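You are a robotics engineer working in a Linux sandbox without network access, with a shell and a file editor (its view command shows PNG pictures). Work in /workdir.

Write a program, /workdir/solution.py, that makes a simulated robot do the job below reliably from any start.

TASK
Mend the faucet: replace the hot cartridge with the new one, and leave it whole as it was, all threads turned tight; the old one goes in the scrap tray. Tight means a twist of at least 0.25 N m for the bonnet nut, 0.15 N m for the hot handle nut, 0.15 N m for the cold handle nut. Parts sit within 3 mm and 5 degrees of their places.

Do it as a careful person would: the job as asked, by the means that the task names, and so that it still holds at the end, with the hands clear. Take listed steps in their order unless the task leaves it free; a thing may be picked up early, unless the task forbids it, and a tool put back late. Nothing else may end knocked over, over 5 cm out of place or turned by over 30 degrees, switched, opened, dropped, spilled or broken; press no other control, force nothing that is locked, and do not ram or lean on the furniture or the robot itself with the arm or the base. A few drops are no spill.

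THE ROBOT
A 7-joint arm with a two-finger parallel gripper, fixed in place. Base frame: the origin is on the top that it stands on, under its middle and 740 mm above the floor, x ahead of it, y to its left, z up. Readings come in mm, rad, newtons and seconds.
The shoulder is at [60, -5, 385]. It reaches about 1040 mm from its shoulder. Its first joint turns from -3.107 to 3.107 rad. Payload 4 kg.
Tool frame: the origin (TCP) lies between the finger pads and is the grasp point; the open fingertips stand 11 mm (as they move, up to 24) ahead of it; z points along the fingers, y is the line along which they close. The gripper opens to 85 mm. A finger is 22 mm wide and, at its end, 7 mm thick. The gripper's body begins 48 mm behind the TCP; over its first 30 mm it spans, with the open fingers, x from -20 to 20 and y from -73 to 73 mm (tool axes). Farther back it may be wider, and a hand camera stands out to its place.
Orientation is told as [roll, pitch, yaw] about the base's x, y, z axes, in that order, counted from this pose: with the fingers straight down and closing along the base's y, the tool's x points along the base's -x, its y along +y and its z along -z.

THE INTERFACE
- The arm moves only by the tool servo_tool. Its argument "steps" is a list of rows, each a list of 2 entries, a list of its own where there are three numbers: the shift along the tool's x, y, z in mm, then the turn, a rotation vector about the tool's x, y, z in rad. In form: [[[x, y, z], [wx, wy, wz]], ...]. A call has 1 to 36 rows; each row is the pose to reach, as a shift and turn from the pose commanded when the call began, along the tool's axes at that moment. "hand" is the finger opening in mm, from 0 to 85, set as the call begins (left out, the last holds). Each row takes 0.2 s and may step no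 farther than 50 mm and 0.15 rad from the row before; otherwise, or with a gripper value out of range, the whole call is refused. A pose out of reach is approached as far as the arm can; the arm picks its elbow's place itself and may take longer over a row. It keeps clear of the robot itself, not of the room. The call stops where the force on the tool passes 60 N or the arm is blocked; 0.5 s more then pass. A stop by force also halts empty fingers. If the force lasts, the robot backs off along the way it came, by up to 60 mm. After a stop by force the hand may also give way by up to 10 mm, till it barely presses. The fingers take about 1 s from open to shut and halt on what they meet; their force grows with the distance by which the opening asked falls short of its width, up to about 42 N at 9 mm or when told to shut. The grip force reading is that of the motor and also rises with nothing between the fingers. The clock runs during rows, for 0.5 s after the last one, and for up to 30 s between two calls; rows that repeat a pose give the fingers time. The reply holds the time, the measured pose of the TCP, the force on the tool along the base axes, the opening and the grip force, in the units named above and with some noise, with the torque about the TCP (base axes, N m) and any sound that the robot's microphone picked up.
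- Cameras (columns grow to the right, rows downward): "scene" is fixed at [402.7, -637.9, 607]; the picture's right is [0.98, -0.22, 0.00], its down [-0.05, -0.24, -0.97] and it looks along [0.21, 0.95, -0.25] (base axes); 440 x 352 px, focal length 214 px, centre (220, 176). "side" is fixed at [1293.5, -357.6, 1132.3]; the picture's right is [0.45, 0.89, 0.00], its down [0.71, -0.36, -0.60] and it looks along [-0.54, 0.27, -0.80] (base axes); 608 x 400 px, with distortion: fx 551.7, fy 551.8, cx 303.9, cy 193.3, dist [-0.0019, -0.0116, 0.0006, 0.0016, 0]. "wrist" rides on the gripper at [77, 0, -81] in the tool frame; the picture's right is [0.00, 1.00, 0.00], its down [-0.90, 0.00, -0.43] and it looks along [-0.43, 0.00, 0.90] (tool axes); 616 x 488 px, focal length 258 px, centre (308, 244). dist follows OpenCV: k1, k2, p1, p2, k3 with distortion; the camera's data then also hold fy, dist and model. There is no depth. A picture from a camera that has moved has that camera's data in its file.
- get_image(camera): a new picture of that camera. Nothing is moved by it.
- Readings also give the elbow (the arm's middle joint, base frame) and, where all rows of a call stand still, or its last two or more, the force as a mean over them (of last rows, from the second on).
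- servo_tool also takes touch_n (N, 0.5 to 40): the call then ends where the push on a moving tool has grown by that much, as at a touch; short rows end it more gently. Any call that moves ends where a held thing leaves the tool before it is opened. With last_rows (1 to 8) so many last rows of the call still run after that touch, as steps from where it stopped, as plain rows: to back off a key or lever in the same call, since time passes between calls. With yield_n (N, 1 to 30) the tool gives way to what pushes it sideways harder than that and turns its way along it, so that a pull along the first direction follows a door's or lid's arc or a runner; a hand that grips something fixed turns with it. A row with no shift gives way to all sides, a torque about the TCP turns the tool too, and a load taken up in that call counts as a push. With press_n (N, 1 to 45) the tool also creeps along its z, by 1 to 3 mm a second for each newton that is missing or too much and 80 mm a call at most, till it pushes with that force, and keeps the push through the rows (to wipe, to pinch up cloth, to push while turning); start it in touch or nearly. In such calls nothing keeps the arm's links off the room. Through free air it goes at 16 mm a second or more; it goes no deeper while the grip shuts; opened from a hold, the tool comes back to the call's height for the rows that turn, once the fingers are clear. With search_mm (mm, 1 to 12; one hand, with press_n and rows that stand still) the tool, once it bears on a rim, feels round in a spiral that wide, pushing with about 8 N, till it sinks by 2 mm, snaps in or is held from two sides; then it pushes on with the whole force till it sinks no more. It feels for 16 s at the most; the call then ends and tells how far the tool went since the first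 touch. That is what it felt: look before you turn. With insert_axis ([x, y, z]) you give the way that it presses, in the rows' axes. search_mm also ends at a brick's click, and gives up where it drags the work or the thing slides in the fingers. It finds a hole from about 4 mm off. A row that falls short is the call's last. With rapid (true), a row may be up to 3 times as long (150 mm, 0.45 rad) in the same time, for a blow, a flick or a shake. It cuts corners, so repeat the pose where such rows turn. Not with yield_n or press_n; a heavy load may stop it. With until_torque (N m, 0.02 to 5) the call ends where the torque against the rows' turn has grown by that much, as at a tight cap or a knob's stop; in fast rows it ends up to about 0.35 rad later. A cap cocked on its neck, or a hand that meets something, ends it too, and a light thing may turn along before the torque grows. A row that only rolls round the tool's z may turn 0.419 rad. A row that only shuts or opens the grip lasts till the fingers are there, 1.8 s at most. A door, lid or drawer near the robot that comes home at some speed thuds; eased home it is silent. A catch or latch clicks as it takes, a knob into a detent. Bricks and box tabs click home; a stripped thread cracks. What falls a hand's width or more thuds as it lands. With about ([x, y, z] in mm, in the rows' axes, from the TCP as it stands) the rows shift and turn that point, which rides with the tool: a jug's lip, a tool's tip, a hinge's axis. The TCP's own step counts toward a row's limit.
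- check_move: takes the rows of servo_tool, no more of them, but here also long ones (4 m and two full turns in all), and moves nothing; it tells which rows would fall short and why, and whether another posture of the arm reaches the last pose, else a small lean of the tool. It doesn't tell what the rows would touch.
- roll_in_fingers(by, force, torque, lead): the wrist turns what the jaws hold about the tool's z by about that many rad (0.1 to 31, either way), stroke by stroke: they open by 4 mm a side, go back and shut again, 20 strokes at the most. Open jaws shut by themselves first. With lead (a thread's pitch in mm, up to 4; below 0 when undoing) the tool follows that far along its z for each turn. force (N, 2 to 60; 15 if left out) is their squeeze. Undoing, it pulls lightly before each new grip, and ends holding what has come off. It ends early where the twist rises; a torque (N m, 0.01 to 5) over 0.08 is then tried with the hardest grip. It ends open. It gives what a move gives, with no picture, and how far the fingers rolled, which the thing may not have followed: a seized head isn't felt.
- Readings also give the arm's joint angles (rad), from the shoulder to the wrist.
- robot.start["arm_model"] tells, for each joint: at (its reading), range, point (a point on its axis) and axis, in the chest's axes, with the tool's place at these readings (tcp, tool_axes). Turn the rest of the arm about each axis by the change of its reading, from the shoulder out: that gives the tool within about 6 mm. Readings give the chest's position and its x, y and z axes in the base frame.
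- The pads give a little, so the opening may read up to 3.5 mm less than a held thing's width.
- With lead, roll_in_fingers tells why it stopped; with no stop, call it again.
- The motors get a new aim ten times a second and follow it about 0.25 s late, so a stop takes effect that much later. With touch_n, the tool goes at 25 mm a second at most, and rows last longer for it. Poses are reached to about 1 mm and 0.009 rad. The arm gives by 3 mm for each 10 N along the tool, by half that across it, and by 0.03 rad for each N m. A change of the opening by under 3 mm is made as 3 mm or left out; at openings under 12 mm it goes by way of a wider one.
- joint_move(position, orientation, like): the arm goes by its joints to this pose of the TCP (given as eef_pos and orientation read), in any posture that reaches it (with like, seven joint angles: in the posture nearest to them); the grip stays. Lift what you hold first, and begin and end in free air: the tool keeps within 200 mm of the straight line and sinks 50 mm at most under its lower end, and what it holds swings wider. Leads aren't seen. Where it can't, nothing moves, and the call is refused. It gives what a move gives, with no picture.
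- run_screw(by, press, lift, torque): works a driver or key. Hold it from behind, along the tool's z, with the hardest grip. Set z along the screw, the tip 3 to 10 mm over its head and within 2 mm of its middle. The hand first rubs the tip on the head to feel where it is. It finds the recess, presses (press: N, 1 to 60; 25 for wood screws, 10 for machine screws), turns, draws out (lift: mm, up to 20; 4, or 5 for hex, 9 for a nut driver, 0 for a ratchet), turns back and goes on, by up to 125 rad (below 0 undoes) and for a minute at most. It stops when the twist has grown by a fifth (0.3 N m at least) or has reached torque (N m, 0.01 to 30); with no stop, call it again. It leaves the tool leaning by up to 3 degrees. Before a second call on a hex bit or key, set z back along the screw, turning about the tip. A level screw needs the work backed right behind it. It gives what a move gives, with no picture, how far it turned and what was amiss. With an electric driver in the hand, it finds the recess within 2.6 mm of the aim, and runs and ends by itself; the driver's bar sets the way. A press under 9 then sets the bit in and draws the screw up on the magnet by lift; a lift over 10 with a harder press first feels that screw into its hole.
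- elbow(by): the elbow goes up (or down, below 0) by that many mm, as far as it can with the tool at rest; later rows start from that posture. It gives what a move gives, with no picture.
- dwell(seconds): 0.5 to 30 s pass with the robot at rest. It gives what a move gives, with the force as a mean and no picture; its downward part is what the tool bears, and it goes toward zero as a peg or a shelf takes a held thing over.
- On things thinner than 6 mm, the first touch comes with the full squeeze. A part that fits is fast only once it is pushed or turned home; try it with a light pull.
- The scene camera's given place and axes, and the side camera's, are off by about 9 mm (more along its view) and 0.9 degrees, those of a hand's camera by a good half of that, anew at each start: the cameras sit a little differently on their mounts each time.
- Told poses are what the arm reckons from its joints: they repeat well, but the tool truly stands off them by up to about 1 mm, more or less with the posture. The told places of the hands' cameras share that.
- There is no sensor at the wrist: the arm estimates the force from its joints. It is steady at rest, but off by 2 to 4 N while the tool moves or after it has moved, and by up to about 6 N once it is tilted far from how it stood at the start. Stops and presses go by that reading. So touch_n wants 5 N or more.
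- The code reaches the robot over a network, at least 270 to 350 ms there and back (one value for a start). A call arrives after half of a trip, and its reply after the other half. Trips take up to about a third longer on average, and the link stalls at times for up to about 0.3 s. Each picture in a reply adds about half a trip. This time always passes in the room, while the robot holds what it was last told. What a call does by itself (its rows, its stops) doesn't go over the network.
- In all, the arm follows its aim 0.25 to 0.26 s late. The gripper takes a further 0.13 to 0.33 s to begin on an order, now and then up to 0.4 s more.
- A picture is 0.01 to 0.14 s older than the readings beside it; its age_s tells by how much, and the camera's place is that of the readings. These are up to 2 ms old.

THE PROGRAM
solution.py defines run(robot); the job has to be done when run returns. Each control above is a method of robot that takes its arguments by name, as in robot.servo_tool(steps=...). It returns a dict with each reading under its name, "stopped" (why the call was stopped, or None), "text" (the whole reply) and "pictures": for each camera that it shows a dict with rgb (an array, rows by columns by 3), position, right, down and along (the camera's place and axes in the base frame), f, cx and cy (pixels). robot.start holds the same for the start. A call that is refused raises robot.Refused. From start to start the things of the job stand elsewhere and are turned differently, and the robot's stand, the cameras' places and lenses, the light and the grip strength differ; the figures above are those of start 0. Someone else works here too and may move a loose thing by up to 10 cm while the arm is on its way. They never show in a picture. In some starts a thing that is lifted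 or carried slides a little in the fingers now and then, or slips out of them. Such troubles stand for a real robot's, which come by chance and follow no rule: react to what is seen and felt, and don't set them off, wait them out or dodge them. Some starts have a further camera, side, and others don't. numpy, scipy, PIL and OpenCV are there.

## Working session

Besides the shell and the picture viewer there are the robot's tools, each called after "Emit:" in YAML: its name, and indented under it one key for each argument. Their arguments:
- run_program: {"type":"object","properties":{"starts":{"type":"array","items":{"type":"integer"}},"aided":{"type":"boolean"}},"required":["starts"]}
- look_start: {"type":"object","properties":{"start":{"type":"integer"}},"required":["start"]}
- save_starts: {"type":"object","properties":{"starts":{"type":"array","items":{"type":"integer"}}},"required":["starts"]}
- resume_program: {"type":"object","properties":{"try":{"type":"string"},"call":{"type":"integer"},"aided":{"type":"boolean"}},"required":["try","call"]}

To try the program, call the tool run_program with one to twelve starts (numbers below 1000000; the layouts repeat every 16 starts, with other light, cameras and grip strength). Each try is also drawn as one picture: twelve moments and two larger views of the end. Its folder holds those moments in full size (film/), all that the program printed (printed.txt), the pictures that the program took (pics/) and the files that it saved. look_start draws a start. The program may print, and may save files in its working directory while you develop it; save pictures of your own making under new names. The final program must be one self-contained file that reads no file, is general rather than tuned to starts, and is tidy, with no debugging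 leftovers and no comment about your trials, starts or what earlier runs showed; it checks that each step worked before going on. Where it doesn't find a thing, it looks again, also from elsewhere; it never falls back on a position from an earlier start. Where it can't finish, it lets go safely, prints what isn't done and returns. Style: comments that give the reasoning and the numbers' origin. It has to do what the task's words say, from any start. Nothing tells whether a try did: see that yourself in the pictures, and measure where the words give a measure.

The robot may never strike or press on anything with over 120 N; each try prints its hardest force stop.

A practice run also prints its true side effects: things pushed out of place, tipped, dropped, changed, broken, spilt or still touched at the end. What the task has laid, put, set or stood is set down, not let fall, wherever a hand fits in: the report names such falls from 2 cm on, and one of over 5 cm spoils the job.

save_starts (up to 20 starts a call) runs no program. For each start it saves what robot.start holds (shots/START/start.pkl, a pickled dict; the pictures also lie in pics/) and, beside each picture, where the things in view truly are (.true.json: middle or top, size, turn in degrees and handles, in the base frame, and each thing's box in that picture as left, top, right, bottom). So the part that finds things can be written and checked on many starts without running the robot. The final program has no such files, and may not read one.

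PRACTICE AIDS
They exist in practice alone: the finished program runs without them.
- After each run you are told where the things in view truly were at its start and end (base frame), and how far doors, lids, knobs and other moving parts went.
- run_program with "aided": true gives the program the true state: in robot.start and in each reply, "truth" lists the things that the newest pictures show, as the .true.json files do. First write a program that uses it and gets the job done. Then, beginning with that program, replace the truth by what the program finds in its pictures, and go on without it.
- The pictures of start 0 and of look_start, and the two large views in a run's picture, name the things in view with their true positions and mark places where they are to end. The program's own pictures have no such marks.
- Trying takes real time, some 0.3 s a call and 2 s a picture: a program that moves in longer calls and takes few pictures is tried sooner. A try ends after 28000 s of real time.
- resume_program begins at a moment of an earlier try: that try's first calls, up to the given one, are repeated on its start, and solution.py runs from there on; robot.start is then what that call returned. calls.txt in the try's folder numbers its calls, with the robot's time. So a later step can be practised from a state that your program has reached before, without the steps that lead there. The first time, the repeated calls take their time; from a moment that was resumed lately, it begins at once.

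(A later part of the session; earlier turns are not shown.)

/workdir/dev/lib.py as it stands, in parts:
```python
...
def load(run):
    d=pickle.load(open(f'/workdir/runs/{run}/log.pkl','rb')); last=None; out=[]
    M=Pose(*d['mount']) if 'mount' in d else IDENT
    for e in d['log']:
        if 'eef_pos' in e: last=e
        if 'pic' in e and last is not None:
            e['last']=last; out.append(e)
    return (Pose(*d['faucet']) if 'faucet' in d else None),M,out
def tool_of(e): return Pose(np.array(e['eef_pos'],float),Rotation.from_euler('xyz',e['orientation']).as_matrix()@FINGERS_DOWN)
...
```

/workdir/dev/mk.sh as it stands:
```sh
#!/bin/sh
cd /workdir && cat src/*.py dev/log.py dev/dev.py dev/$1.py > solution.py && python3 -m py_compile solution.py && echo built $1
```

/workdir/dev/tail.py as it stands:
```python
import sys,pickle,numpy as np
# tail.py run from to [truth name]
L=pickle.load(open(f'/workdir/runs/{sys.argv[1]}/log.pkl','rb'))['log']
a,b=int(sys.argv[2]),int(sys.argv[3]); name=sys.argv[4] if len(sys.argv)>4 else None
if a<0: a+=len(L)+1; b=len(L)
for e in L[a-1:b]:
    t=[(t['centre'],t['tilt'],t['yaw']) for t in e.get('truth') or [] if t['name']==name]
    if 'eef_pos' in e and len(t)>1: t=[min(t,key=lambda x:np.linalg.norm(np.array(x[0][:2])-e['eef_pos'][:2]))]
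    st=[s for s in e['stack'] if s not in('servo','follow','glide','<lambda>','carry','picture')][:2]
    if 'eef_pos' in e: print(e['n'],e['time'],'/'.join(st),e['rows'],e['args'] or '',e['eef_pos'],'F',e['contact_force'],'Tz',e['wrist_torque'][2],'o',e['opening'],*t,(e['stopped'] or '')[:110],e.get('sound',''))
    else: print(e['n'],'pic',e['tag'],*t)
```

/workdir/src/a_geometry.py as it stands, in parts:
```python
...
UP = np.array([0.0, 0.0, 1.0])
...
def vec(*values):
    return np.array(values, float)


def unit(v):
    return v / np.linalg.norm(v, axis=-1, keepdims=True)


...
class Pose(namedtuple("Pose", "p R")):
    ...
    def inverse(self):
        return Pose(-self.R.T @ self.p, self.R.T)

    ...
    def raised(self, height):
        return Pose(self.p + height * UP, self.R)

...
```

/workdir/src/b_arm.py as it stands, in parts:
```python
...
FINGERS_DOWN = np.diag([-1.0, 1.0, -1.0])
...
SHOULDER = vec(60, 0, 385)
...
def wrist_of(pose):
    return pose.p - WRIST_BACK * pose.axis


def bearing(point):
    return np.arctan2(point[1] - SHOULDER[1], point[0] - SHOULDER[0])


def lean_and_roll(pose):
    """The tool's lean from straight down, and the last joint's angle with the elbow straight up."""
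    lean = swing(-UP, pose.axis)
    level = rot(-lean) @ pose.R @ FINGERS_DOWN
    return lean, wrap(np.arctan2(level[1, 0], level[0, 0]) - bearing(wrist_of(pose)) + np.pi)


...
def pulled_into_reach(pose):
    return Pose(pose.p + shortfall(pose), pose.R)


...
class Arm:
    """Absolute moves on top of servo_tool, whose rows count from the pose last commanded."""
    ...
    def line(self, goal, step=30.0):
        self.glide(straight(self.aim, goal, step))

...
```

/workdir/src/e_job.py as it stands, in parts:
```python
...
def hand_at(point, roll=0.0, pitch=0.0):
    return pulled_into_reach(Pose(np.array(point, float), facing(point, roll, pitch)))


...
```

Emit:
run_program:
  starts: [4,20,36]
  aided: true

```text
start 4: the program ran to its end; ended at 720 s after 281 calls; force stops 0; side effects: none; picture: runs/026_start4/film.png
truly, at the start (base frame, mm): new cartridge middle [624.0, -139.0, 40.0], turned 163.0 degrees; trim bell middle [679.0, -312.0, 83.0], turned 135.0 degrees; cross handle middle [679.0, -312.0, 121.0], turned 135.0 degrees; trim bell middle [537.0, -169.0, 83.0], turned 135.0 degrees; cross handle middle [537.0, -169.0, 121.0], turned 135.0 degrees; hot handle nut middle [679.0, -312.0, 135.0], turned 135.0 degrees; cold handle nut middle [537.0, -169.0, 135.0], turned 135.0 degrees; scrap tray inside top [324.0, -51.0, 4.0], turned 173.0 degrees; scrap tray middle [324.0, -51.0, 14.0], turned 173.0 degrees
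truly, at the end (base frame, mm): new cartridge middle [434.0, -399.0, 40.0], turned -1.0 degrees; trim bell middle [530.0, -454.0, 28.0], turned 135.0 degrees; cross handle middle [517.0, -346.0, 7.0], turned 120.0 degrees; trim bell middle [537.0, -169.0, 83.0], turned 135.0 degrees; cross handle middle [537.0, -169.0, 121.0], turned 135.0 degrees; bonnet nut middle [466.0, -263.0, 15.0], turned 115.0 degrees; hot handle nut middle [593.0, -391.0, 7.0], turned 9.0 degrees; cold handle nut middle [537.0, -169.0, 135.0], turned 135.0 degrees; hot cartridge middle [328.0, -55.0, 44.0], turned 104.0 degrees; scrap tray inside top [324.0, -51.0, 4.0], turned 173.0 degrees; leaflet middle [321.0, -545.0, 133.0], turned 130.0 degrees
  182 examine new cartridge off [-0.0, -1.0, 1.0] t 0 vs 0 0.56 393
  194 in hand new cartridge off [0.0, -2.0, -1.0] t 0 vs 0 moved 1.0 0.61
new cartridge: its stem ends 3.9 mm from where it should
  222 examine new cartridge off [0.0, -2.0, 3.0] t 7 vs 7 0.20 77
new cartridge: the arm was stopped in free air: out of reach
new cartridge: the arm was stopped in free air: out of reach
new cartridge: the arm was stopped in free air: out of reach
new cartridge: the arm was stopped in free air: out of reach
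new cartridge: the arm was stopped in free air: out of reach
new cartridge: the arm was stopped in free air: out of reach
new cartridge: the arm was stopped in free air: out of reach
new cartridge: the arm was stopped in free air: out of reach
new cartridge: the arm was stopped in free air: out of reach
Stopped: ten attempts went wrong. Not done: fitting the new cartridge, fitting the bonnet nut, fitting the trim bell, fitting the cross handle, fitting the handle nut, checking the cold handle nut.
calls 281 cpu 54

start 20: the program ran to its end; ended at 1339 s after 513 calls; force stops 0; side effects: none; picture: runs/026_start20/film.png
truly, at the start (base frame, mm): new cartridge middle [624.0, -139.0, 40.0], turned 163.0 degrees; trim bell middle [679.0, -312.0, 83.0], turned 135.0 degrees; cross handle middle [679.0, -312.0, 121.0], turned 135.0 degrees; trim bell middle [537.0, -169.0, 83.0], turned 135.0 degrees; cross handle middle [537.0, -169.0, 121.0], turned 135.0 degrees; hot handle nut middle [679.0, -312.0, 135.0], turned 135.0 degrees; cold handle nut middle [537.0, -169.0, 135.0], turned 135.0 degrees; scrap tray inside top [324.0, -51.0, 4.0], turned 173.0 degrees; scrap tray middle [324.0, -51.0, 14.0], turned 173.0 degrees
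truly, at the end (base frame, mm): new cartridge middle [456.0, -402.0, 40.0], turned 57.0 degrees; trim bell middle [530.0, -455.0, 28.0], turned 135.0 degrees; cross handle middle [531.0, -328.0, 7.0], turned 30.0 degrees; trim bell middle [537.0, -169.0, 83.0], turned 135.0 degrees; cross handle middle [537.0, -169.0, 121.0], turned 135.0 degrees; bonnet nut middle [445.0, -264.0, 15.0], turned 102.0 degrees; hot handle nut middle [594.0, -391.0, 7.0], turned 11.0 degrees; cold handle nut middle [537.0, -169.0, 135.0], turned 135.0 degrees; hot cartridge middle [325.0, -56.0, 44.0], turned 98.0 degrees; scrap tray inside top [324.0, -51.0, 4.0], turned 173.0 degrees; leaflet middle [321.0, -545.0, 133.0], turned 130.0 degrees
  183 examine new cartridge off [-0.0, 1.0, 1.0] t 0 vs 0 0.53 360
  195 in hand new cartridge off [-0.0, -0.0, -1.0] t 0 vs 0 moved 0.7 0.54
new cartridge: its stem ends 6.6 mm from where it should
  225 examine new cartridge off [1.0, 1.0, 4.0] t 5 vs 4 0.23 98
  249 examine new cartridge off [0.0, 1.0, 1.0] t 0 vs 0 0.55 381
new cartridge: its stem ends 4.5 mm from where it should
  287 examine new cartridge off [1.0, 1.0, 6.0] t 7 vs 7 0.21 90
  311 examine new cartridge off [1.0, 1.0, 1.0] t 0 vs 0 0.55 376
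new cartridge: its stem ends 4.8 mm from where it should
  349 examine new cartridge off [1.0, 1.0, 3.0] t 6 vs 6 0.21 89
  372 examine new cartridge off [1.0, 1.0, 1.0] t 0 vs 0 0.56 387
new cartridge: its stem ends 2.9 mm from where it should
  411 examine new cartridge off [1.0, 0.0, 4.0] t 6 vs 5 0.20 91
  435 examine new cartridge off [1.0, 1.0, 1.0] t 0 vs 0 0.54 374
new cartridge: its stem ends 2.7 mm from where it should
  473 examine new cartridge off [0.0, 0.0, 2.0] t 5 vs 5 0.32 144
new cartridge: the arm was stopped in free air: out of reach
new cartridge: the arm was stopped in free air: out of reach
new cartridge: the arm was stopped in free air: out of reach
new cartridge: the arm was stopped in free air: out of reach
new cartridge: the arm was stopped in free air: out of reach
Stopped: ten attempts went wrong. Not done: fitting the new cartridge, fitting the bonnet nut, fitting the trim bell, fitting the cross handle, fitting the handle nut, checking the cold handle nut.
calls 513 cpu 157

start 36: the program ran to its end; ended at 1000 s after 357 calls; force stops 0; side effects: none; picture: runs/026_start36/film.png
truly, at the start (base frame, mm): new cartridge middle [624.0, -139.0, 40.0], turned 163.0 degrees; trim bell middle [680.0, -312.0, 83.0], turned 135.0 degrees; cross handle middle [680.0, -312.0, 121.0], turned 135.0 degrees; trim bell middle [537.0, -169.0, 83.0], turned 135.0 degrees; cross handle middle [537.0, -169.0, 121.0], turned 135.0 degrees; hot handle nut middle [680.0, -312.0, 135.0], turned 135.0 degrees; cold handle nut middle [537.0, -169.0, 135.0], turned 135.0 degrees; scrap tray inside top [324.0, -50.0, 4.0], turned 173.0 degrees; leaflet middle [321.0, -545.0, 133.0], turned 130.0 degrees
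truly, at the end (base frame, mm): new cartridge middle [679.0, -312.0, 95.0], turned -2.0 degrees; trim bell middle [679.0, -312.0, 83.0], turned 135.0 degrees; cross handle middle [679.0, -312.0, 121.0], turned 135.0 degrees; trim bell middle [537.0, -169.0, 83.0], turned 135.0 degrees; cross handle middle [537.0, -169.0, 121.0], turned 135.0 degrees; hot handle nut middle [680.0, -312.0, 135.0], turned 124.0 degrees; cold handle nut middle [537.0, -169.0, 135.0], turned 128.0 degrees; hot cartridge middle [327.0, -58.0, 44.0], turned 106.0 degrees; scrap tray inside top [324.0, -50.0, 4.0], turned 173.0 degrees; scrap tray middle [324.0, -50.0, 14.0], turned 173.0 degrees
  186 examine new cartridge off [1.0, 0.0, 1.0] t 0 vs 0 0.55 363
  288 in hand cross handle off [-0.0, 0.0, -0.0] t 0 vs 0 moved 0.8 0.44
The faucet is mended.
calls 357 cpu 61
```

```bash
cd /workdir && python3 dev/tail.py 026_start4 192 246 'new cartridge' | cut -c1-250; python3 - <<'E'
import pickle
L=pickle.load(open('/workdir/runs/026_start4/log.pkl','rb'))['log']
for e in L:
    if 'out of reach' in e.get('text',''): print(e['n'],e['text'][:900]); break
E
```

```text
192 518.3 travel/put_on 22  [666.7, -210.6, 265.0] F [-1.2, -0.9, 1.3] Tz 0.08 o 12.7 ([666.0, -212.0, 242.0], 1, 78.0)  
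193 522.8 travel/put_on 18  [679.3, -310.9, 175.6] F [-1.6, 0.8, -0.3] Tz 0.05 o 12.7 ([679.0, -312.0, 151.0], 0, -3.0)  
194 pic  ([679.0, -312.0, 151.0], 0, -3.0)
195 525.1 line/settle 2  [679.3, -311.1, 146.7] F [0.4, -2.2, 0.7] Tz 0.11 o 12.7 ([679.0, -312.0, 122.0], 0, -3.0)  
196 527.5 feel/put_on 15 {'touch_n': 6} [679.9, -311.3, 134.6] F [-0.5, 0.8, 2.6] Tz 0.08 o 12.7 ([680.0, -312.0, 110.0], 0, -3.0) stopped in row 7: the force on the tool changed by as much as was asked; the commanded pose now lies on the ro 
197 531.3 press/fit 15 {'press_n': 25} [682.3, -314.2, 125.6] F [-8.5, 1.0, 24.3] Tz 0.08 o 12.7 ([682.0, -315.0, 102.0], 7, -2.0)  
198 532.8 press/fit 3  [681.8, -314.6, 124.9] F [-1.5, -3.2, 10.4] Tz 0.09 o 12.7 ([682.0, -315.0, 101.0], 7, -2.0)  
199 534.9 grip/let_go 1 {'hand': 37.0} [681.8, -314.6, 124.9] F [-2.1, -1.1, 1.1] Tz 0.08 o 36.7 ([682.0, -315.0, 101.0], 7, -2.0)  
200 537.2 line/back_off 7  [679.7, -311.1, 168.0] F [-2.3, -0.1, -1.9] Tz -0.02 o 36.7 ([682.0, -315.0, 101.0], 7, -2.0)  
201 538.5 line/settle 2  [681.6, -313.4, 177.5] F [-0.3, -1.4, -0.4] Tz -0.05 o 36.7 ([682.0, -315.0, 101.0], 7, -2.0)  
202 540.1 grip/press_home 1 {'hand': 0.0} [681.5, -313.5, 177.3] F [0.4, -0.9, -0.6] Tz -0.04 o 0.0 ([682.0, -315.0, 101.0], 7, -2.0)  
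203 543.2 feel/press_home 19 {'touch_n': 6.0} [682.1, -313.7, 163.4] F [-0.9, -1.5, -0.4] Tz 0.02 o 0.0 ([682.0, -315.0, 101.0], 7, -2.0) stopped in row 11: the force on the tool changed by as much as was asked; the commanded pose now lies on the r 
204 547.1 press/press_home 15 {'press_n': 40} [683.5, -312.9, 162.7] F [-18.2, 9.2, 39.4] Tz 0.05 o 0.0 ([682.0, -315.0, 101.0], 7, 0.0)  
205 548.8 press/press_home 4  [683.6, -312.7, 162.8] F [-8.4, 5.0, 22.1] Tz 0.05 o 0.0 ([682.0, -315.0, 101.0], 7, 0.0)  
206 550.4 line/back_off 4  [681.7, -313.8, 165.3] F [0.2, -0.2, -2.2] Tz 0.04 o 0.0 ([682.0, -315.0, 101.0], 7, 0.0)  
207 551.8 line/settle 2  [683.2, -312.2, 182.8] F [-0.1, -0.8, -0.5] Tz -0.14 o 0.0 ([682.0, -315.0, 101.0], 7, 0.0)  
208 554.6 wait/persist 0 {'seconds': 2} [683.2, -312.3, 182.6] F [0.2, -0.7, -0.7] Tz -0.15 o 0.0 ([682.0, -315.0, 101.0], 7, 0.0)  
209 556.1 grip/free_hand 1 {'hand': 20.0} [683.2, -312.3, 182.6] F [-0.1, -0.7, -0.7] Tz -0.16 o 20.0 ([682.0, -315.0, 101.0], 7, 0.0)  
210 558.2 line/back_off 6  [682.2, -311.2, 227.8] F [-0.1, -2.5, 0.6] Tz -0.13 o 20.0 ([682.0, -315.0, 101.0], 7, 0.0)  
211 561.3 travel/look_from 11  [680.3, -322.2, 194.7] F [0.2, -0.5, -0.1] Tz 0.05 o 20.0 ([682.0, -315.0, 101.0], 7, 0.0)  
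212 pic  ([682.0, -315.0, 101.0], 7, 0.0)
213 566.0 travel/look_from 16  [692.4, -316.7, 194.6] F [-2.1, -1.1, -0.3] Tz -0.02 o 20.0 ([682.0, -315.0, 101.0], 7, 0.0)  
214 pic  ([682.0, -315.0, 101.0], 7, 0.0)
215 570.7 travel/look_from 16  [689.7, -304.1, 194.7] F [-0.8, -2.0, -0.9] Tz -0.09 o 20.0 ([682.0, -315.0, 101.0], 7, 0.0)  
216 pic  ([682.0, -315.0, 101.0], 7, 0.0)
217 579.7 travel/look_from 7  [667.3, -333.1, 185.7] F [-1.6, 1.1, -0.5] Tz 0.06 o 20.0 ([682.0, -315.0, 101.0], 7, 0.0)  
218 pic  ([682.0, -315.0, 101.0], 7, 0.0)
219 584.5 travel/look_from 16  [660.0, -302.3, 186.4] F [-0.5, -1.9, -0.6] Tz -0.12 o 20.0 ([682.0, -315.0, 101.0], 7, 0.0)  
220 pic  ([682.0, -315.0, 101.0], 7, 0.0)
221 589.3 travel/look_from 16  [689.8, -289.8, 185.3] F [-2.2, -1.3, -0.6] Tz 0.06 o 20.0 ([682.0, -315.0, 101.0], 7, 0.0)  
222 pic  ([682.0, -315.0, 101.0], 7, 0.0)
223 593.2 grip/hover 1 {'hand': 37.0} [689.8, -289.8, 185.5] F [-2.3, -1.4, -0.9] Tz 0.05 o 36.7 ([682.0, -315.0, 101.0], 7, 0.0)  
224 598.2 travel/hover 20  [658.2, -291.2, 155.2] F [-1.3, -1.1, -0.9] Tz 0.06 o 36.7 ([682.0, -315.0, 101.0], 7, 0.0)  
225 599.4 line/settle 2  [659.6, -292.4, 151.6] F [-0.4, -2.0, 0.6] Tz 0.06 o 36.7 ([682.0, -315.0, 101.0], 7, 0.0)  
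226 602.1 feel/go_round 9 {'touch_n': 8} [674.4, -306.1, 128.6] F [-1.1, -1.5, 1.2] Tz 0.08 o 36.7 ([682.0, -315.0, 101.0], 7, 0.0)  
227 603.8 grip/close_on 1 {'hand': 0.0} [674.5, -305.8, 128.7] F [-0.6, -1.0, 1.4] Tz 0.1 o 12.7 ([682.0, -315.0, 101.0], 7, 0.0)  
228 606.7 lift_off/take 10  [674.4, -306.1, 162.1] F [-0.4, -3.5, -1.1] Tz 0.1 o 13.2 ([682.0, -315.0, 134.0], 5, 0.0)  
229 612.9 travel/set_down 22  [427.0, -392.7, 127.5] F [1.9, -2.4, -2.4] Tz -0.01 o 13.2 ([435.0, -401.0, 99.0], 5, 0.0)  
230 614.3 travel/set_down 2  [427.8, -392.8, 111.0] F [-0.4, -2.9, -1.4] Tz 0.1 o 13.2 ([435.0, -402.0, 83.0], 5, 0.0)  
231 615.6 line/settle 2  [426.6, -392.9, 106.2] F [-0.4, -2.2, -0.6] Tz 0.15 o 13.2 ([434.0, -402.0, 78.0], 5, 0.0)  
232 616.9 line/settle 2  [428.2, -392.2, 106.2] F [-0.4, -1.9, -2.4] Tz 0.11 o 13.2 ([436.0, -401.0, 78.0], 5, 0.0)  
233 622.3 feel/set_down 22 {'touch_n': 6.0} [427.3, -392.9, 68.1] F [-1.9, -2.6, -1.3] Tz 0.18 o 13.2 ([435.0, -402.0, 40.0], 5, -1.0) stopped in row 22: the force on the tool changed by as much as was asked; the commanded pose now lies on the r 
234 623.8 grip/let_go 1 {'hand': 37.0} [427.8, -392.8, 68.0] F [-1.6, -2.4, -2.1] Tz 0.18 o 36.7 ([434.0, -399.0, 40.0], 0, -1.0)  
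235 625.7 line/back_off 5  [411.3, -376.8, 94.2] F [-2.7, -2.5, -1.3] Tz 0.21 o 36.7 ([434.0, -399.0, 40.0], 0, -1.0)  
236 631.0 travel/look_from 22  [442.7, -394.0, 194.2] F [-1.9, 0.2, -2.6] Tz -0.02 o 36.7 ([434.0, -399.0, 40.0], 0, -1.0)  
237 pic  ([434.0, -399.0, 40.0], 0, -1.0)
238 635.8 travel/look_from 16  [441.9, -407.1, 194.6] F [-3.7, -0.6, -0.8] Tz -0.19 o 36.7 ([434.0, -399.0, 40.0], 0, -1.0)  
239 pic  ([434.0, -399.0, 40.0], 0, -1.0)
240 639.7 travel/look_from 16  [434.2, -407.1, 194.1] F [-0.2, -1.1, 1.3] Tz -0.1 o 36.7 ([434.0, -399.0, 40.0], 0, -1.0)  
241 641.4 travel/look_from 4  [437.3, -407.1, 194.9] F [-0.9, -2.6, 1.1] Tz 0.04 o 36.7 ([434.0, -399.0, 40.0], 0, -1.0)  
242 644.2 wait/persist 0 {'seconds': 2} [437.1, -407.1, 194.9] F [-0.8, -2.4, 1.1] Tz 0.0 o 36.7 ([434.0, -399.0, 40.0], 0, -1.0)  
243 645.7 grip/free_hand 1 {'hand': 56.7} [437.1, -407.2, 194.9] F [-0.8, -2.5, 1.1] Tz 0.01 o 56.7 ([434.0, -399.0, 40.0], 0, -1.0)  
244 647.8 line/back_off 6  [436.5, -407.3, 239.9] F [-2.5, 0.8, 0.2] Tz 0.02 o 56.7 ([434.0, -399.0, 40.0], 0, -1.0)  
245 650.5 travel/look_from 12  [435.2, -409.1, 225.4] F [-1.1, -0.6, 0.2] Tz 0.04 o 56.7 ([434.0, -399.0, 40.0], 0, -1.0)  
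246 652.9 travel/look_from 4  [437.1, -407.8, 239.0] F [0.3, -0.7, -1.7] Tz 0.05 o 56.7 ([434.0, -399.0, 40.0], 0, -1.0)  
240 time: 639.7
eef_pos: [434.2, -407.1, 194.1]
orientation: [-0.001, 0.003, 1.544]
contact_force: [-0.2, -1.1, 1.3]
wrist_torque: [0.06, 0.01, -0.1]
opening: 36.7
grasp_force: 0.0
joint angles: [-0.23, 1.51, 1.906, 1.436, 1.587, -1.908, -3.061]
elbow: [466.2, -109.0, 405.1]
out of reach, approached as far as the arm can: row 10 (row 10: joint 7 at its end (1 is at the shoulder); short by 1.0 mm and 0.157 rad)
joints allow a turn about the tool's z of: [0.0, -6.109]
chest position: [-0.0, -0.1, 384.8]
chest axes: [[1.0, 0.0, 0.0], [0.0, 1.0, 0.0], [0.0, 0.0, 1.0]]
```

```bash
cd /workdir && python3 dev/tail.py 026_start20 195 212 'new cartridge' | cut -c1-200; python3 dev/tail.py 026_start36 198 215 'new cartridge' | cut -c1-200;  python3 dev/tail.py 025_start11 195 212 'new cartridge' | cut -c1-200
```

```text
195 pic  ([680.0, -312.0, 152.0], 0, -31.0)
196 525.0 line/settle 2  [679.1, -311.3, 145.6] F [-1.1, -1.3, -0.9] Tz 0.05 o 12.7 ([679.0, -312.0, 123.0], 0, -31.0)  
197 527.6 feel/put_on 15 {'touch_n': 6} [679.3, -311.2, 133.3] F [0.5, -1.9, 0.6] Tz 0.04 o 12.7 ([680.0, -312.0, 110.0], 0, -31.0) stopped in row 9: the force on the tool changed by as much as was as
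198 531.4 press/fit 15 {'press_n': 25} [680.9, -313.3, 126.7] F [-5.8, 2.3, 24.3] Tz 0.03 o 12.7 ([681.0, -314.0, 104.0], 4, -31.0)  
199 532.9 press/fit 3  [680.9, -313.4, 126.6] F [-1.0, -0.5, 13.1] Tz 0.05 o 12.7 ([681.0, -314.0, 104.0], 4, -30.0)  
200 534.9 grip/let_go 1 {'hand': 37.0} [680.9, -313.4, 126.6] F [1.4, -0.3, 2.4] Tz 0.06 o 37.6 ([681.0, -314.0, 104.0], 4, -30.0)  
201 537.2 line/back_off 7  [679.8, -311.8, 170.5] F [-0.9, -1.5, -0.7] Tz -0.08 o 37.6 ([681.0, -314.0, 104.0], 4, -30.0)  
202 538.4 line/settle 2  [679.8, -313.1, 179.7] F [-2.0, -0.2, 0.3] Tz -0.09 o 37.6 ([681.0, -314.0, 104.0], 4, -30.0)  
203 539.6 line/settle 2  [679.8, -313.1, 179.4] F [-2.0, -0.2, 0.2] Tz -0.09 o 37.6 ([681.0, -314.0, 104.0], 4, -30.0)  
204 540.9 line/settle 2  [680.9, -313.0, 177.8] F [-0.7, -0.5, 0.9] Tz -0.07 o 37.6 ([681.0, -314.0, 104.0], 4, -30.0)  
205 542.9 grip/press_home 1 {'hand': 0.0} [680.9, -313.0, 178.1] F [-0.8, -0.5, 1.0] Tz -0.07 o 0.0 ([681.0, -314.0, 104.0], 4, -30.0)  
206 545.6 feel/press_home 19 {'touch_n': 6.0} [681.2, -313.2, 167.3] F [-0.8, -1.5, 2.0] Tz -0.06 o 0.0 ([681.0, -314.0, 104.0], 4, -30.0) stopped in row 10: the force on the tool changed by as much a
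207 549.4 press/press_home 15 {'press_n': 40} [685.3, -314.5, 165.4] F [-11.5, 4.4, 40.5] Tz -0.12 o 0.0 ([683.0, -314.0, 103.0], 8, -31.0)  
208 551.0 press/press_home 4  [684.9, -314.4, 165.5] F [-4.5, 0.0, 22.8] Tz -0.11 o 0.0 ([683.0, -314.0, 103.0], 7, -31.0)  
209 552.5 line/back_off 3  [681.1, -312.9, 166.6] F [-1.0, -2.6, -0.1] Tz -0.01 o 0.0 ([682.0, -314.0, 103.0], 5, -31.0)  
210 553.8 line/settle 2  [684.7, -313.7, 186.0] F [0.1, -0.9, 1.3] Tz 0.07 o 0.0 ([682.0, -314.0, 103.0], 5, -31.0)  
211 556.7 wait/persist 0 {'seconds': 2} [684.4, -314.1, 185.7] F [-0.2, -1.0, 1.2] Tz 0.06 o 0.0 ([682.0, -314.0, 103.0], 5, -31.0)  
212 558.1 grip/free_hand 1 {'hand': 20.0} [684.4, -314.1, 185.7] F [-0.1, -0.9, 1.2] Tz 0.07 o 19.9 ([682.0, -314.0, 103.0], 5, -31.0)  
198 pic  ([679.0, -312.0, 153.0], 0, -2.0)
199 539.8 line/settle 2  [679.3, -310.7, 146.1] F [-1.3, 0.1, 0.8] Tz -0.01 o 12.8 ([680.0, -312.0, 124.0], 0, -2.0)  
200 542.1 feel/put_on 15 {'touch_n': 6} [679.6, -311.0, 133.4] F [-1.6, 2.3, 1.9] Tz 0.05 o 12.8 ([680.0, -312.0, 111.0], 0, -2.0) stopped in row 7: the force on the tool changed by as much as was ask
201 546.1 press/fit 15 {'press_n': 25} [679.7, -311.0, 118.0] F [-11.2, 7.7, 24.6] Tz -0.12 o 12.8 ([680.0, -312.0, 96.0], 1, -2.0)  
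202 547.6 press/fit 3  [679.7, -311.0, 118.0] F [-5.9, 5.2, 13.5] Tz -0.16 o 12.8 ([680.0, -312.0, 96.0], 1, -2.0)  
203 549.8 grip/let_go 1 {'hand': 37.0} [679.7, -311.0, 118.0] F [-1.3, 2.2, 1.5] Tz -0.14 o 37.6 ([680.0, -312.0, 96.0], 1, -2.0)  
204 552.0 line/back_off 7  [679.4, -310.9, 161.6] F [-1.5, 0.9, -0.7] Tz -0.24 o 37.6 ([680.0, -312.0, 96.0], 1, -2.0)  
205 553.3 line/settle 2  [679.9, -311.1, 170.2] F [-1.2, 2.0, -0.3] Tz -0.1 o 37.6 ([680.0, -312.0, 96.0], 1, -2.0)  
206 555.2 grip/press_home 1 {'hand': 0.0} [679.9, -311.2, 170.0] F [-1.1, 2.0, -0.3] Tz -0.1 o 0.0 ([680.0, -312.0, 96.0], 1, -2.0)  
207 557.9 feel/press_home 19 {'touch_n': 6.0} [680.1, -311.3, 159.0] F [-2.0, 2.6, 1.5] Tz -0.08 o 0.0 ([680.0, -312.0, 96.0], 1, -2.0) stopped in row 9: the force on the tool changed by as much as wa
208 561.9 press/press_home 15 {'press_n': 40} [683.3, -312.9, 158.5] F [-16.5, 8.4, 40.0] Tz 0.0 o 0.0 ([682.0, -313.0, 96.0], 4, -2.0)  
209 563.6 press/press_home 4  [683.3, -312.9, 158.7] F [-7.6, 4.1, 21.7] Tz 0.01 o 0.0 ([682.0, -313.0, 96.0], 4, -2.0)  
210 565.3 line/back_off 4  [679.4, -311.2, 159.3] F [-0.5, 2.0, -1.0] Tz -0.04 o 0.0 ([680.0, -312.0, 96.0], 2, -2.0)  
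211 566.8 line/settle 2  [683.8, -312.8, 179.1] F [-1.3, 1.2, -1.2] Tz -0.05 o 0.0 ([680.0, -312.0, 96.0], 2, -2.0)  
212 568.1 line/settle 2  [683.7, -312.7, 178.6] F [-1.3, 1.0, -0.9] Tz -0.07 o 0.0 ([680.0, -312.0, 96.0], 2, -2.0)  
213 570.5 grip/hover 1 {'hand': 62.0} [683.7, -312.7, 178.6] F [-1.3, 1.1, -1.0] Tz -0.08 o 61.9 ([680.0, -312.0, 96.0], 2, -2.0)  
214 576.1 travel/hover 22  [457.5, -272.1, 62.6] F [-2.3, 0.6, 0.2] Tz -0.14 o 61.9 ([680.0, -312.0, 96.0], 2, -2.0)  
215 pic  ([680.0, -312.0, 96.0], 2, -2.0)
195 490.3 travel/put_on 2  [325.9, 309.9, 174.3] F [-0.7, -0.4, -2.6] Tz 0.27 o 12.8 ([325.0, 310.0, 152.0], 0, 179.0)  
196 pic  ([325.0, 310.0, 153.0], 0, 179.0)
197 492.3 line/settle 2  [325.6, 310.4, 145.8] F [-0.3, -0.2, -2.3] Tz 0.12 o 12.8 ([325.0, 311.0, 124.0], 0, 179.0)  
198 494.8 feel/put_on 15 {'touch_n': 6} [325.9, 310.5, 132.3] F [-1.3, -0.1, -0.6] Tz 0.0 o 12.8 ([325.0, 311.0, 110.0], 0, 179.0) stopped in row 8: the force on the tool changed by as much as was ask
199 498.6 press/fit 15 {'press_n': 25} [326.4, 310.8, 117.6] F [-5.3, -5.2, 24.3] Tz 0.4 o 12.8 ([326.0, 311.0, 96.0], 2, 180.0)  
200 500.0 press/fit 3  [326.4, 310.7, 117.6] F [-2.4, -1.7, 6.6] Tz 0.4 o 12.8 ([326.0, 311.0, 96.0], 2, 180.0)  
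201 502.0 grip/let_go 1 {'hand': 37.0} [326.4, 310.7, 117.6] F [-1.1, -0.1, -0.8] Tz 0.42 o 36.5 ([326.0, 311.0, 96.0], 2, 180.0)  
202 504.2 line/back_off 7  [326.1, 311.0, 167.4] F [-0.2, -0.5, -2.0] Tz -0.06 o 36.5 ([326.0, 311.0, 96.0], 2, 180.0)  
203 505.4 line/settle 2  [326.1, 310.9, 170.6] F [-0.1, -0.8, -1.8] Tz -0.08 o 36.5 ([326.0, 311.0, 96.0], 2, 180.0)  
204 507.1 grip/press_home 1 {'hand': 0.0} [326.0, 310.8, 170.5] F [-0.2, -0.8, -2.0] Tz -0.09 o 0.0 ([326.0, 311.0, 96.0], 2, 180.0)  
205 509.8 feel/press_home 19 {'touch_n': 6.0} [325.7, 310.2, 159.3] F [-0.1, 0.6, -0.9] Tz 0.27 o 0.0 ([326.0, 311.0, 96.0], 2, 180.0) stopped in row 9: the force on the tool changed by as much as was
206 513.5 press/press_home 15 {'press_n': 40} [326.0, 311.0, 158.5] F [-6.8, -6.8, 40.1] Tz 0.23 o 0.0 ([326.0, 312.0, 96.0], 2, 180.0)  
207 515.1 press/press_home 4  [326.1, 311.1, 158.7] F [-1.4, -0.2, 9.5] Tz 0.24 o 0.0 ([326.0, 312.0, 96.0], 2, 180.0)  
208 516.5 line/back_off 3  [326.1, 310.3, 174.0] F [-0.3, -0.2, -1.9] Tz -0.2 o 0.0 ([326.0, 312.0, 96.0], 2, 180.0)  
209 517.7 line/settle 2  [326.1, 311.0, 178.0] F [-0.2, 0.0, -1.8] Tz -0.21 o 0.0 ([326.0, 312.0, 96.0], 2, 180.0)  
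210 520.1 grip/hover 1 {'hand': 62.0} [326.3, 311.1, 178.0] F [-0.3, 0.0, -1.7] Tz -0.2 o 61.5 ([326.0, 312.0, 96.0], 2, 180.0)  
211 525.9 travel/hover 23  [332.2, 480.6, 62.8] F [-0.5, -0.9, -0.9] Tz 0.21 o 61.5 ([326.0, 312.0, 96.0], 2, 180.0)  
212 pic  ([326.0, 312.0, 96.0], 2, 180.0)
```

```bash
cd /workdir && cat > /tmp/f.py <<'E'
exec(open('/workdir/dev/lib.py').read())
def swivel(e):
    w=wrist_of(tool_of(e)); d=unit(w-SHOULDER); el=np.array(e['elbow'])-SHOULDER; el=el-d*(el@d)
    up=unit(UP-d*d[2]); side=np.cross(d,up)
    return np.degrees(np.arctan2(el@side,el@up)), (np.linalg.norm(el)*up-el)[2]
for run in sys.argv[1:]:
    L=[e for e in pickle.load(open(f'/workdir/runs/{run}/log.pkl','rb'))['log'] if 'eef_pos' in e]
    s=np.array([swivel(e) for e in L]); print(run,'max',s[:,1].max().round())
    print('  ',' '.join(f"{e['n']}:{a:.0f}" for e,(a,_) in list(zip(L,s))[::9]))
E
python3 /tmp/f.py 026_start4 026_start36 025_start11 022_start10 022_start9 021_start0 020_start5; python3 - <<'E'
exec(open('/tmp/f.py').read().split('for run in')[0])
L=[e for e in pickle.load(open('/workdir/runs/026_start4/log.pkl','rb'))['log'] if 'eef_pos' in e]
for e in L:
    if 222<e['n']<242 or e['n']<16: print(e['n'],e['stack'][2:5],np.round(swivel(e)),round(lean_and_roll(tool_of(e))[1],2),e['joint angles'])
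E
```

```text
026_start4 max 280.0
   2:3 19:-1 35:-36 44:45 53:50 62:-43 71:15 81:22 91:23 101:22 110:-35 119:-36 128:48 137:16 147:-13 158:-29 169:-9 184:33 196:25 205:23 217:35 229:-32 240:-104 249:-86 258:-95 267:-90 276:-80
026_start36 max 56.0
   2:7 19:28 35:-8 44:44 53:-43 62:-36 71:27 81:8 91:24 101:21 110:-48 119:-44 128:-43 137:20 147:-11 157:-32 169:-32 181:19 195:26 205:4 214:5 226:-44 235:41 244:44 253:53 263:35 275:37 287:45 299:37 310:40 319:48 328:-48 337:43 347:36 356:32
025_start11 max 143.0
   2:13 20:37 34:-6 43:-26 52:-41 61:19 71:8 80:2 90:9 100:-13 109:-15 118:-15 127:-16 136:25 146:8 157:20 168:49 181:5 194:1 204:1 215:11 230:-0 241:6 250:-18 259:33 268:34 277:14 288:-3 300:2 312:9 325:5 334:23 343:-37 352:-40 361:17 371:24 380:28
022_start10 max 187.0
   2:6 19:16 35:2 44:51 53:43 62:-6 72:27 81:28 91:12 101:2 110:1 119:1 128:40 137:44 152:0 161:40 170:1 179:1 188:38 198:-1 208:31 220:25 230:13 240:-1 251:1 260:36 269:1 278:2 287:7 300:6 312:10 324:-4 335:26 344:-7 353:-6 362:9 372:22 381:20
022_start9 max 127.0
   2:11 20:33 34:-7 43:-16 52:-37 61:21 71:1 80:1 90:-1 100:20 109:-21 118:-23 127:22 137:1 147:1 158:-27 169:8 184:4 195:5 205:2 216:8 225:21 234:21 243:-11 253:10 265:-3 277:-1 289:1 300:41 309:29 318:37 327:13 337:19 346:17
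021_start0 max 210.0
   2:2 19:22 34:1 43:-16 52:-31 61:-24 70:31 84:28 94:11 107:22 118:-12 130:11 142:57 151:-13 160:-12 169:44 179:31 193:16 202:-9 217:73 229:50 240:44 250:27 266:56 277:46 290:47 299:8 308:8 317:8
020_start5 max 179.0
   2:-1 19:21 37:40 55:2 73:47 91:31 106:10 115:52 124:-8 133:-9 142:14 152:8 165:18 176:-7 186:1 195:-4 204:-5 213:35 223:13 233:27 244:26 255:28 267:10 278:11 289:-3 298:34 307:34 316:-1 326:12 338:6 351:16 364:-1 375:48 384:40 393:40 402:13 412:20
2 ['glide', 'look_from', 'lookouts'] [3. 0.] 0.64 [-0.024, 0.122, -0.159, 1.913, 0.065, 0.88, 0.593]
3 ['glide', 'look_from', 'lookouts'] [1. 0.] -0.0 [-0.051, 0.073, -0.051, 1.991, 0.007, 0.773, -0.003]
5 ['glide', 'look_from', 'sight'] [0. 0.] -0.0 [-0.162, 0.197, 0.052, 1.869, -0.014, 0.974, 0.016]
7 ['glide', 'look_from', 'sight'] [-3.  0.] 0.0 [-0.342, 0.642, 0.134, 1.168, -0.093, 1.241, 0.065]
9 ['glide', 'look_from', 'sight'] [-4.  0.] -0.0 [-0.478, 1.054, 0.157, 0.398, -0.145, 1.497, 0.035]
11 ['glide', 'look_from', 'sight'] [-9.  1.] -1.0 [-0.414, 1.093, 0.264, 0.421, -0.232, 1.641, -0.939]
13 ['glide', 'look_from', 'sight'] [-12.   2.] -1.4 [-0.398, 1.127, 0.307, 0.504, -0.278, 1.532, -1.314]
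15 ['glide', 'look_from', 'sight'] [-18.   5.] -2.1 [-0.361, 1.171, 0.4, 0.616, -0.374, 1.398, -1.972]
223 ['hover', 'approach', 'take'] [10.  2.] -1.43 [-0.469, 1.159, -0.138, 0.609, 0.126, 1.377, -1.475]
224 ['glide', 'travel', 'hover'] [-23.  22.] -0.44 [0.019, 0.915, 0.548, 1.759, 0.707, -0.108, -1.293]
225 ['glide', 'line', 'settle'] [-23.  22.] -0.44 [0.017, 0.923, 0.548, 1.754, 0.703, -0.112, -1.293]
226 ['feel', 'go_round', 'take'] [-24.  22.] -0.42 [-0.021, 0.99, 0.527, 1.682, 0.695, -0.115, -1.292]
227 ['close_on', 'take', 'fit'] [-24.  22.] -0.42 [-0.021, 0.99, 0.527, 1.682, 0.695, -0.115, -1.292]
228 ['lift_off', 'take', 'fit'] [-19.  14.] -0.42 [-0.065, 0.902, 0.452, 1.681, 0.73, -0.031, -1.26]
229 ['glide', 'travel', 'set_down'] [-32.  47.] 0.08 [-0.328, 0.941, 0.744, 2.243, 0.668, -0.815, -0.855]
230 ['glide', 'travel', 'set_down'] [-34.  52.] 0.09 [-0.325, 0.997, 0.747, 2.236, 0.637, -0.857, -0.855]
231 ['glide', 'line', 'settle'] [-34.  53.] 0.08 [-0.328, 1.012, 0.742, 2.236, 0.625, -0.869, -0.848]
232 ['glide', 'line', 'settle'] [-34.  53.] 0.08 [-0.325, 1.012, 0.742, 2.236, 0.623, -0.866, -0.85]
233 ['feel', 'set_down', 'park'] [-35.  55.] 0.08 [-0.344, 1.122, 0.703, 2.211, 0.534, -0.932, -0.817]
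234 ['let_go', 'set_down', 'park'] [-36.  56.] 0.08 [-0.342, 1.122, 0.703, 2.211, 0.534, -0.932, -0.817]
235 ['glide', 'line', 'back_off'] [-34.  54.] 0.09 [-0.335, 1.047, 0.724, 2.302, 0.559, -0.949, -0.782]
236 ['glide', 'travel', 'look_from'] [-38.  47.] 1.39 [-0.337, 0.908, 0.883, 1.447, 2.402, -1.134, -1.211]
238 ['glide', 'travel', 'look_from'] [-54.  92.] -0.0 [-0.265, 1.047, 1.164, 1.407, 2.176, -1.309, -2.482]
240 ['glide', 'travel', 'look_from'] [-104.  280.] -0.77 [-0.23, 1.51, 1.906, 1.436, 1.587, -1.908, -3.061]
241 ['glide', 'travel', 'look_from'] [-91. 227.] -0.45 [-0.209, 1.386, 1.721, 1.419, 1.733, -1.749, -2.763]
```

```bash
cd /workdir && cat > dev/t7.py <<'E'
def run(robot):
    arm=Arm(robot)
    def show(t): print(t,arm.reply['eef_pos'],arm.reply['joint angles'],arm.reply['elbow'],arm.reply['time'])
    show('start')
    up=pulled_into_reach(arm.aim.raised(400-arm.aim.p[2])); arm.line(up); show('up')
    for pitch,st in ((0,450),(0.4,480),(0.8,520)):
        b=bearing(arm.aim.p); goal=hand_at(SHOULDER*[1,1,0]+vec(st*np.cos(b),st*np.sin(b),400),0,pitch)
        try:
            arm.reply=robot.joint_move(position=goal.p.tolist(),orientation=Rotation.from_matrix(goal.R@FINGERS_DOWN).as_euler('xyz').tolist(),like=[float(b),0.2,0,1.8,0,0.8,0])
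            print(arm.reply['text'][:600]); show('moved'); print(goal.inverse()@arm.pose); break
        except robot.Refused as e: print(pitch,'refused',e)
E
sh dev/mk.sh t7
```

```text
built t7
```

Emit:
resume_program:
  try: "026_start4"
  call: 238

```text
start 4: the program ran to its end; ended at 649 s after 2 calls; force stops 0; side effects: none; picture: runs/027_start4/film.png
truly, at the start (base frame, mm): new cartridge middle [624.0, -139.0, 40.0], turned 163.0 degrees; trim bell middle [679.0, -312.0, 83.0], turned 135.0 degrees; cross handle middle [679.0, -312.0, 121.0], turned 135.0 degrees; trim bell middle [537.0, -169.0, 83.0], turned 135.0 degrees; cross handle middle [537.0, -169.0, 121.0], turned 135.0 degrees; hot handle nut middle [679.0, -312.0, 135.0], turned 135.0 degrees; cold handle nut middle [537.0, -169.0, 135.0], turned 135.0 degrees; scrap tray inside top [324.0, -51.0, 4.0], turned 173.0 degrees; scrap tray middle [324.0, -51.0, 14.0], turned 173.0 degrees
truly, at the end (base frame, mm): new cartridge middle [434.0, -399.0, 40.0], turned -1.0 degrees; trim bell middle [530.0, -454.0, 28.0], turned 135.0 degrees; cross handle middle [517.0, -346.0, 7.0], turned 120.0 degrees; trim bell middle [537.0, -169.0, 83.0], turned 135.0 degrees; cross handle middle [537.0, -169.0, 121.0], turned 135.0 degrees; bonnet nut middle [466.0, -263.0, 15.0], turned 115.0 degrees; hot handle nut middle [593.0, -391.0, 7.0], turned 9.0 degrees; cold handle nut middle [537.0, -169.0, 135.0], turned 135.0 degrees; hot cartridge middle [328.0, -55.0, 44.0], turned 104.0 degrees; scrap tray inside top [324.0, -51.0, 4.0], turned 173.0 degrees; leaflet middle [321.0, -545.0, 133.0], turned 130.0 degrees
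start [442.1, -407.1, 194.7] [-0.265, 1.047, 1.164, 1.407, 2.176, -1.309, -2.482] [412.0, -105.1, 590.0] 635.8
up [440.9, -407.1, 400.1] [-0.314, 0.829, 1.278, 1.042, 2.347, -1.726, -2.655] [356.1, -107.0, 665.0] 638.3
time: 648.7
eef_pos: [367.5, -328.1, 399.5]
orientation: [0.002, 0.002, 2.328]
contact_force: [-2.4, -1.6, 0.9]
wrist_torque: [0.42, -0.28, 0.1]
opening: 36.7
grasp_force: 0.0
joint angles: [-0.794, 0.346, 0.037, 1.454, -0.01, 1.339, 0.017]
elbow: [156.0, -106.0, 780.9]
chest position: [-0.0, -0.1, 384.8]
chest axes: [[1.0, 0.0, 0.0], [0.0, 1.0, 0.0], [0.0, 0.0, 1.0]]
moved [367.5, -328.1, 399.5] [-0.794, 0.346, 0.037, 1.454, -0.01, 1.339, 0.017] [156.0, -106.0, 780.9] 648.7
Pose(p=array([-0.32695637,  0.11762423,  0.5       ]), R=array([[ 0.99999023,  0.00393889,  0.00200786],
       [-0.00394289,  0.99999024,  0.0019921 ],
       [-0.002     , -0.00199999,  0.999996  ]]))
```

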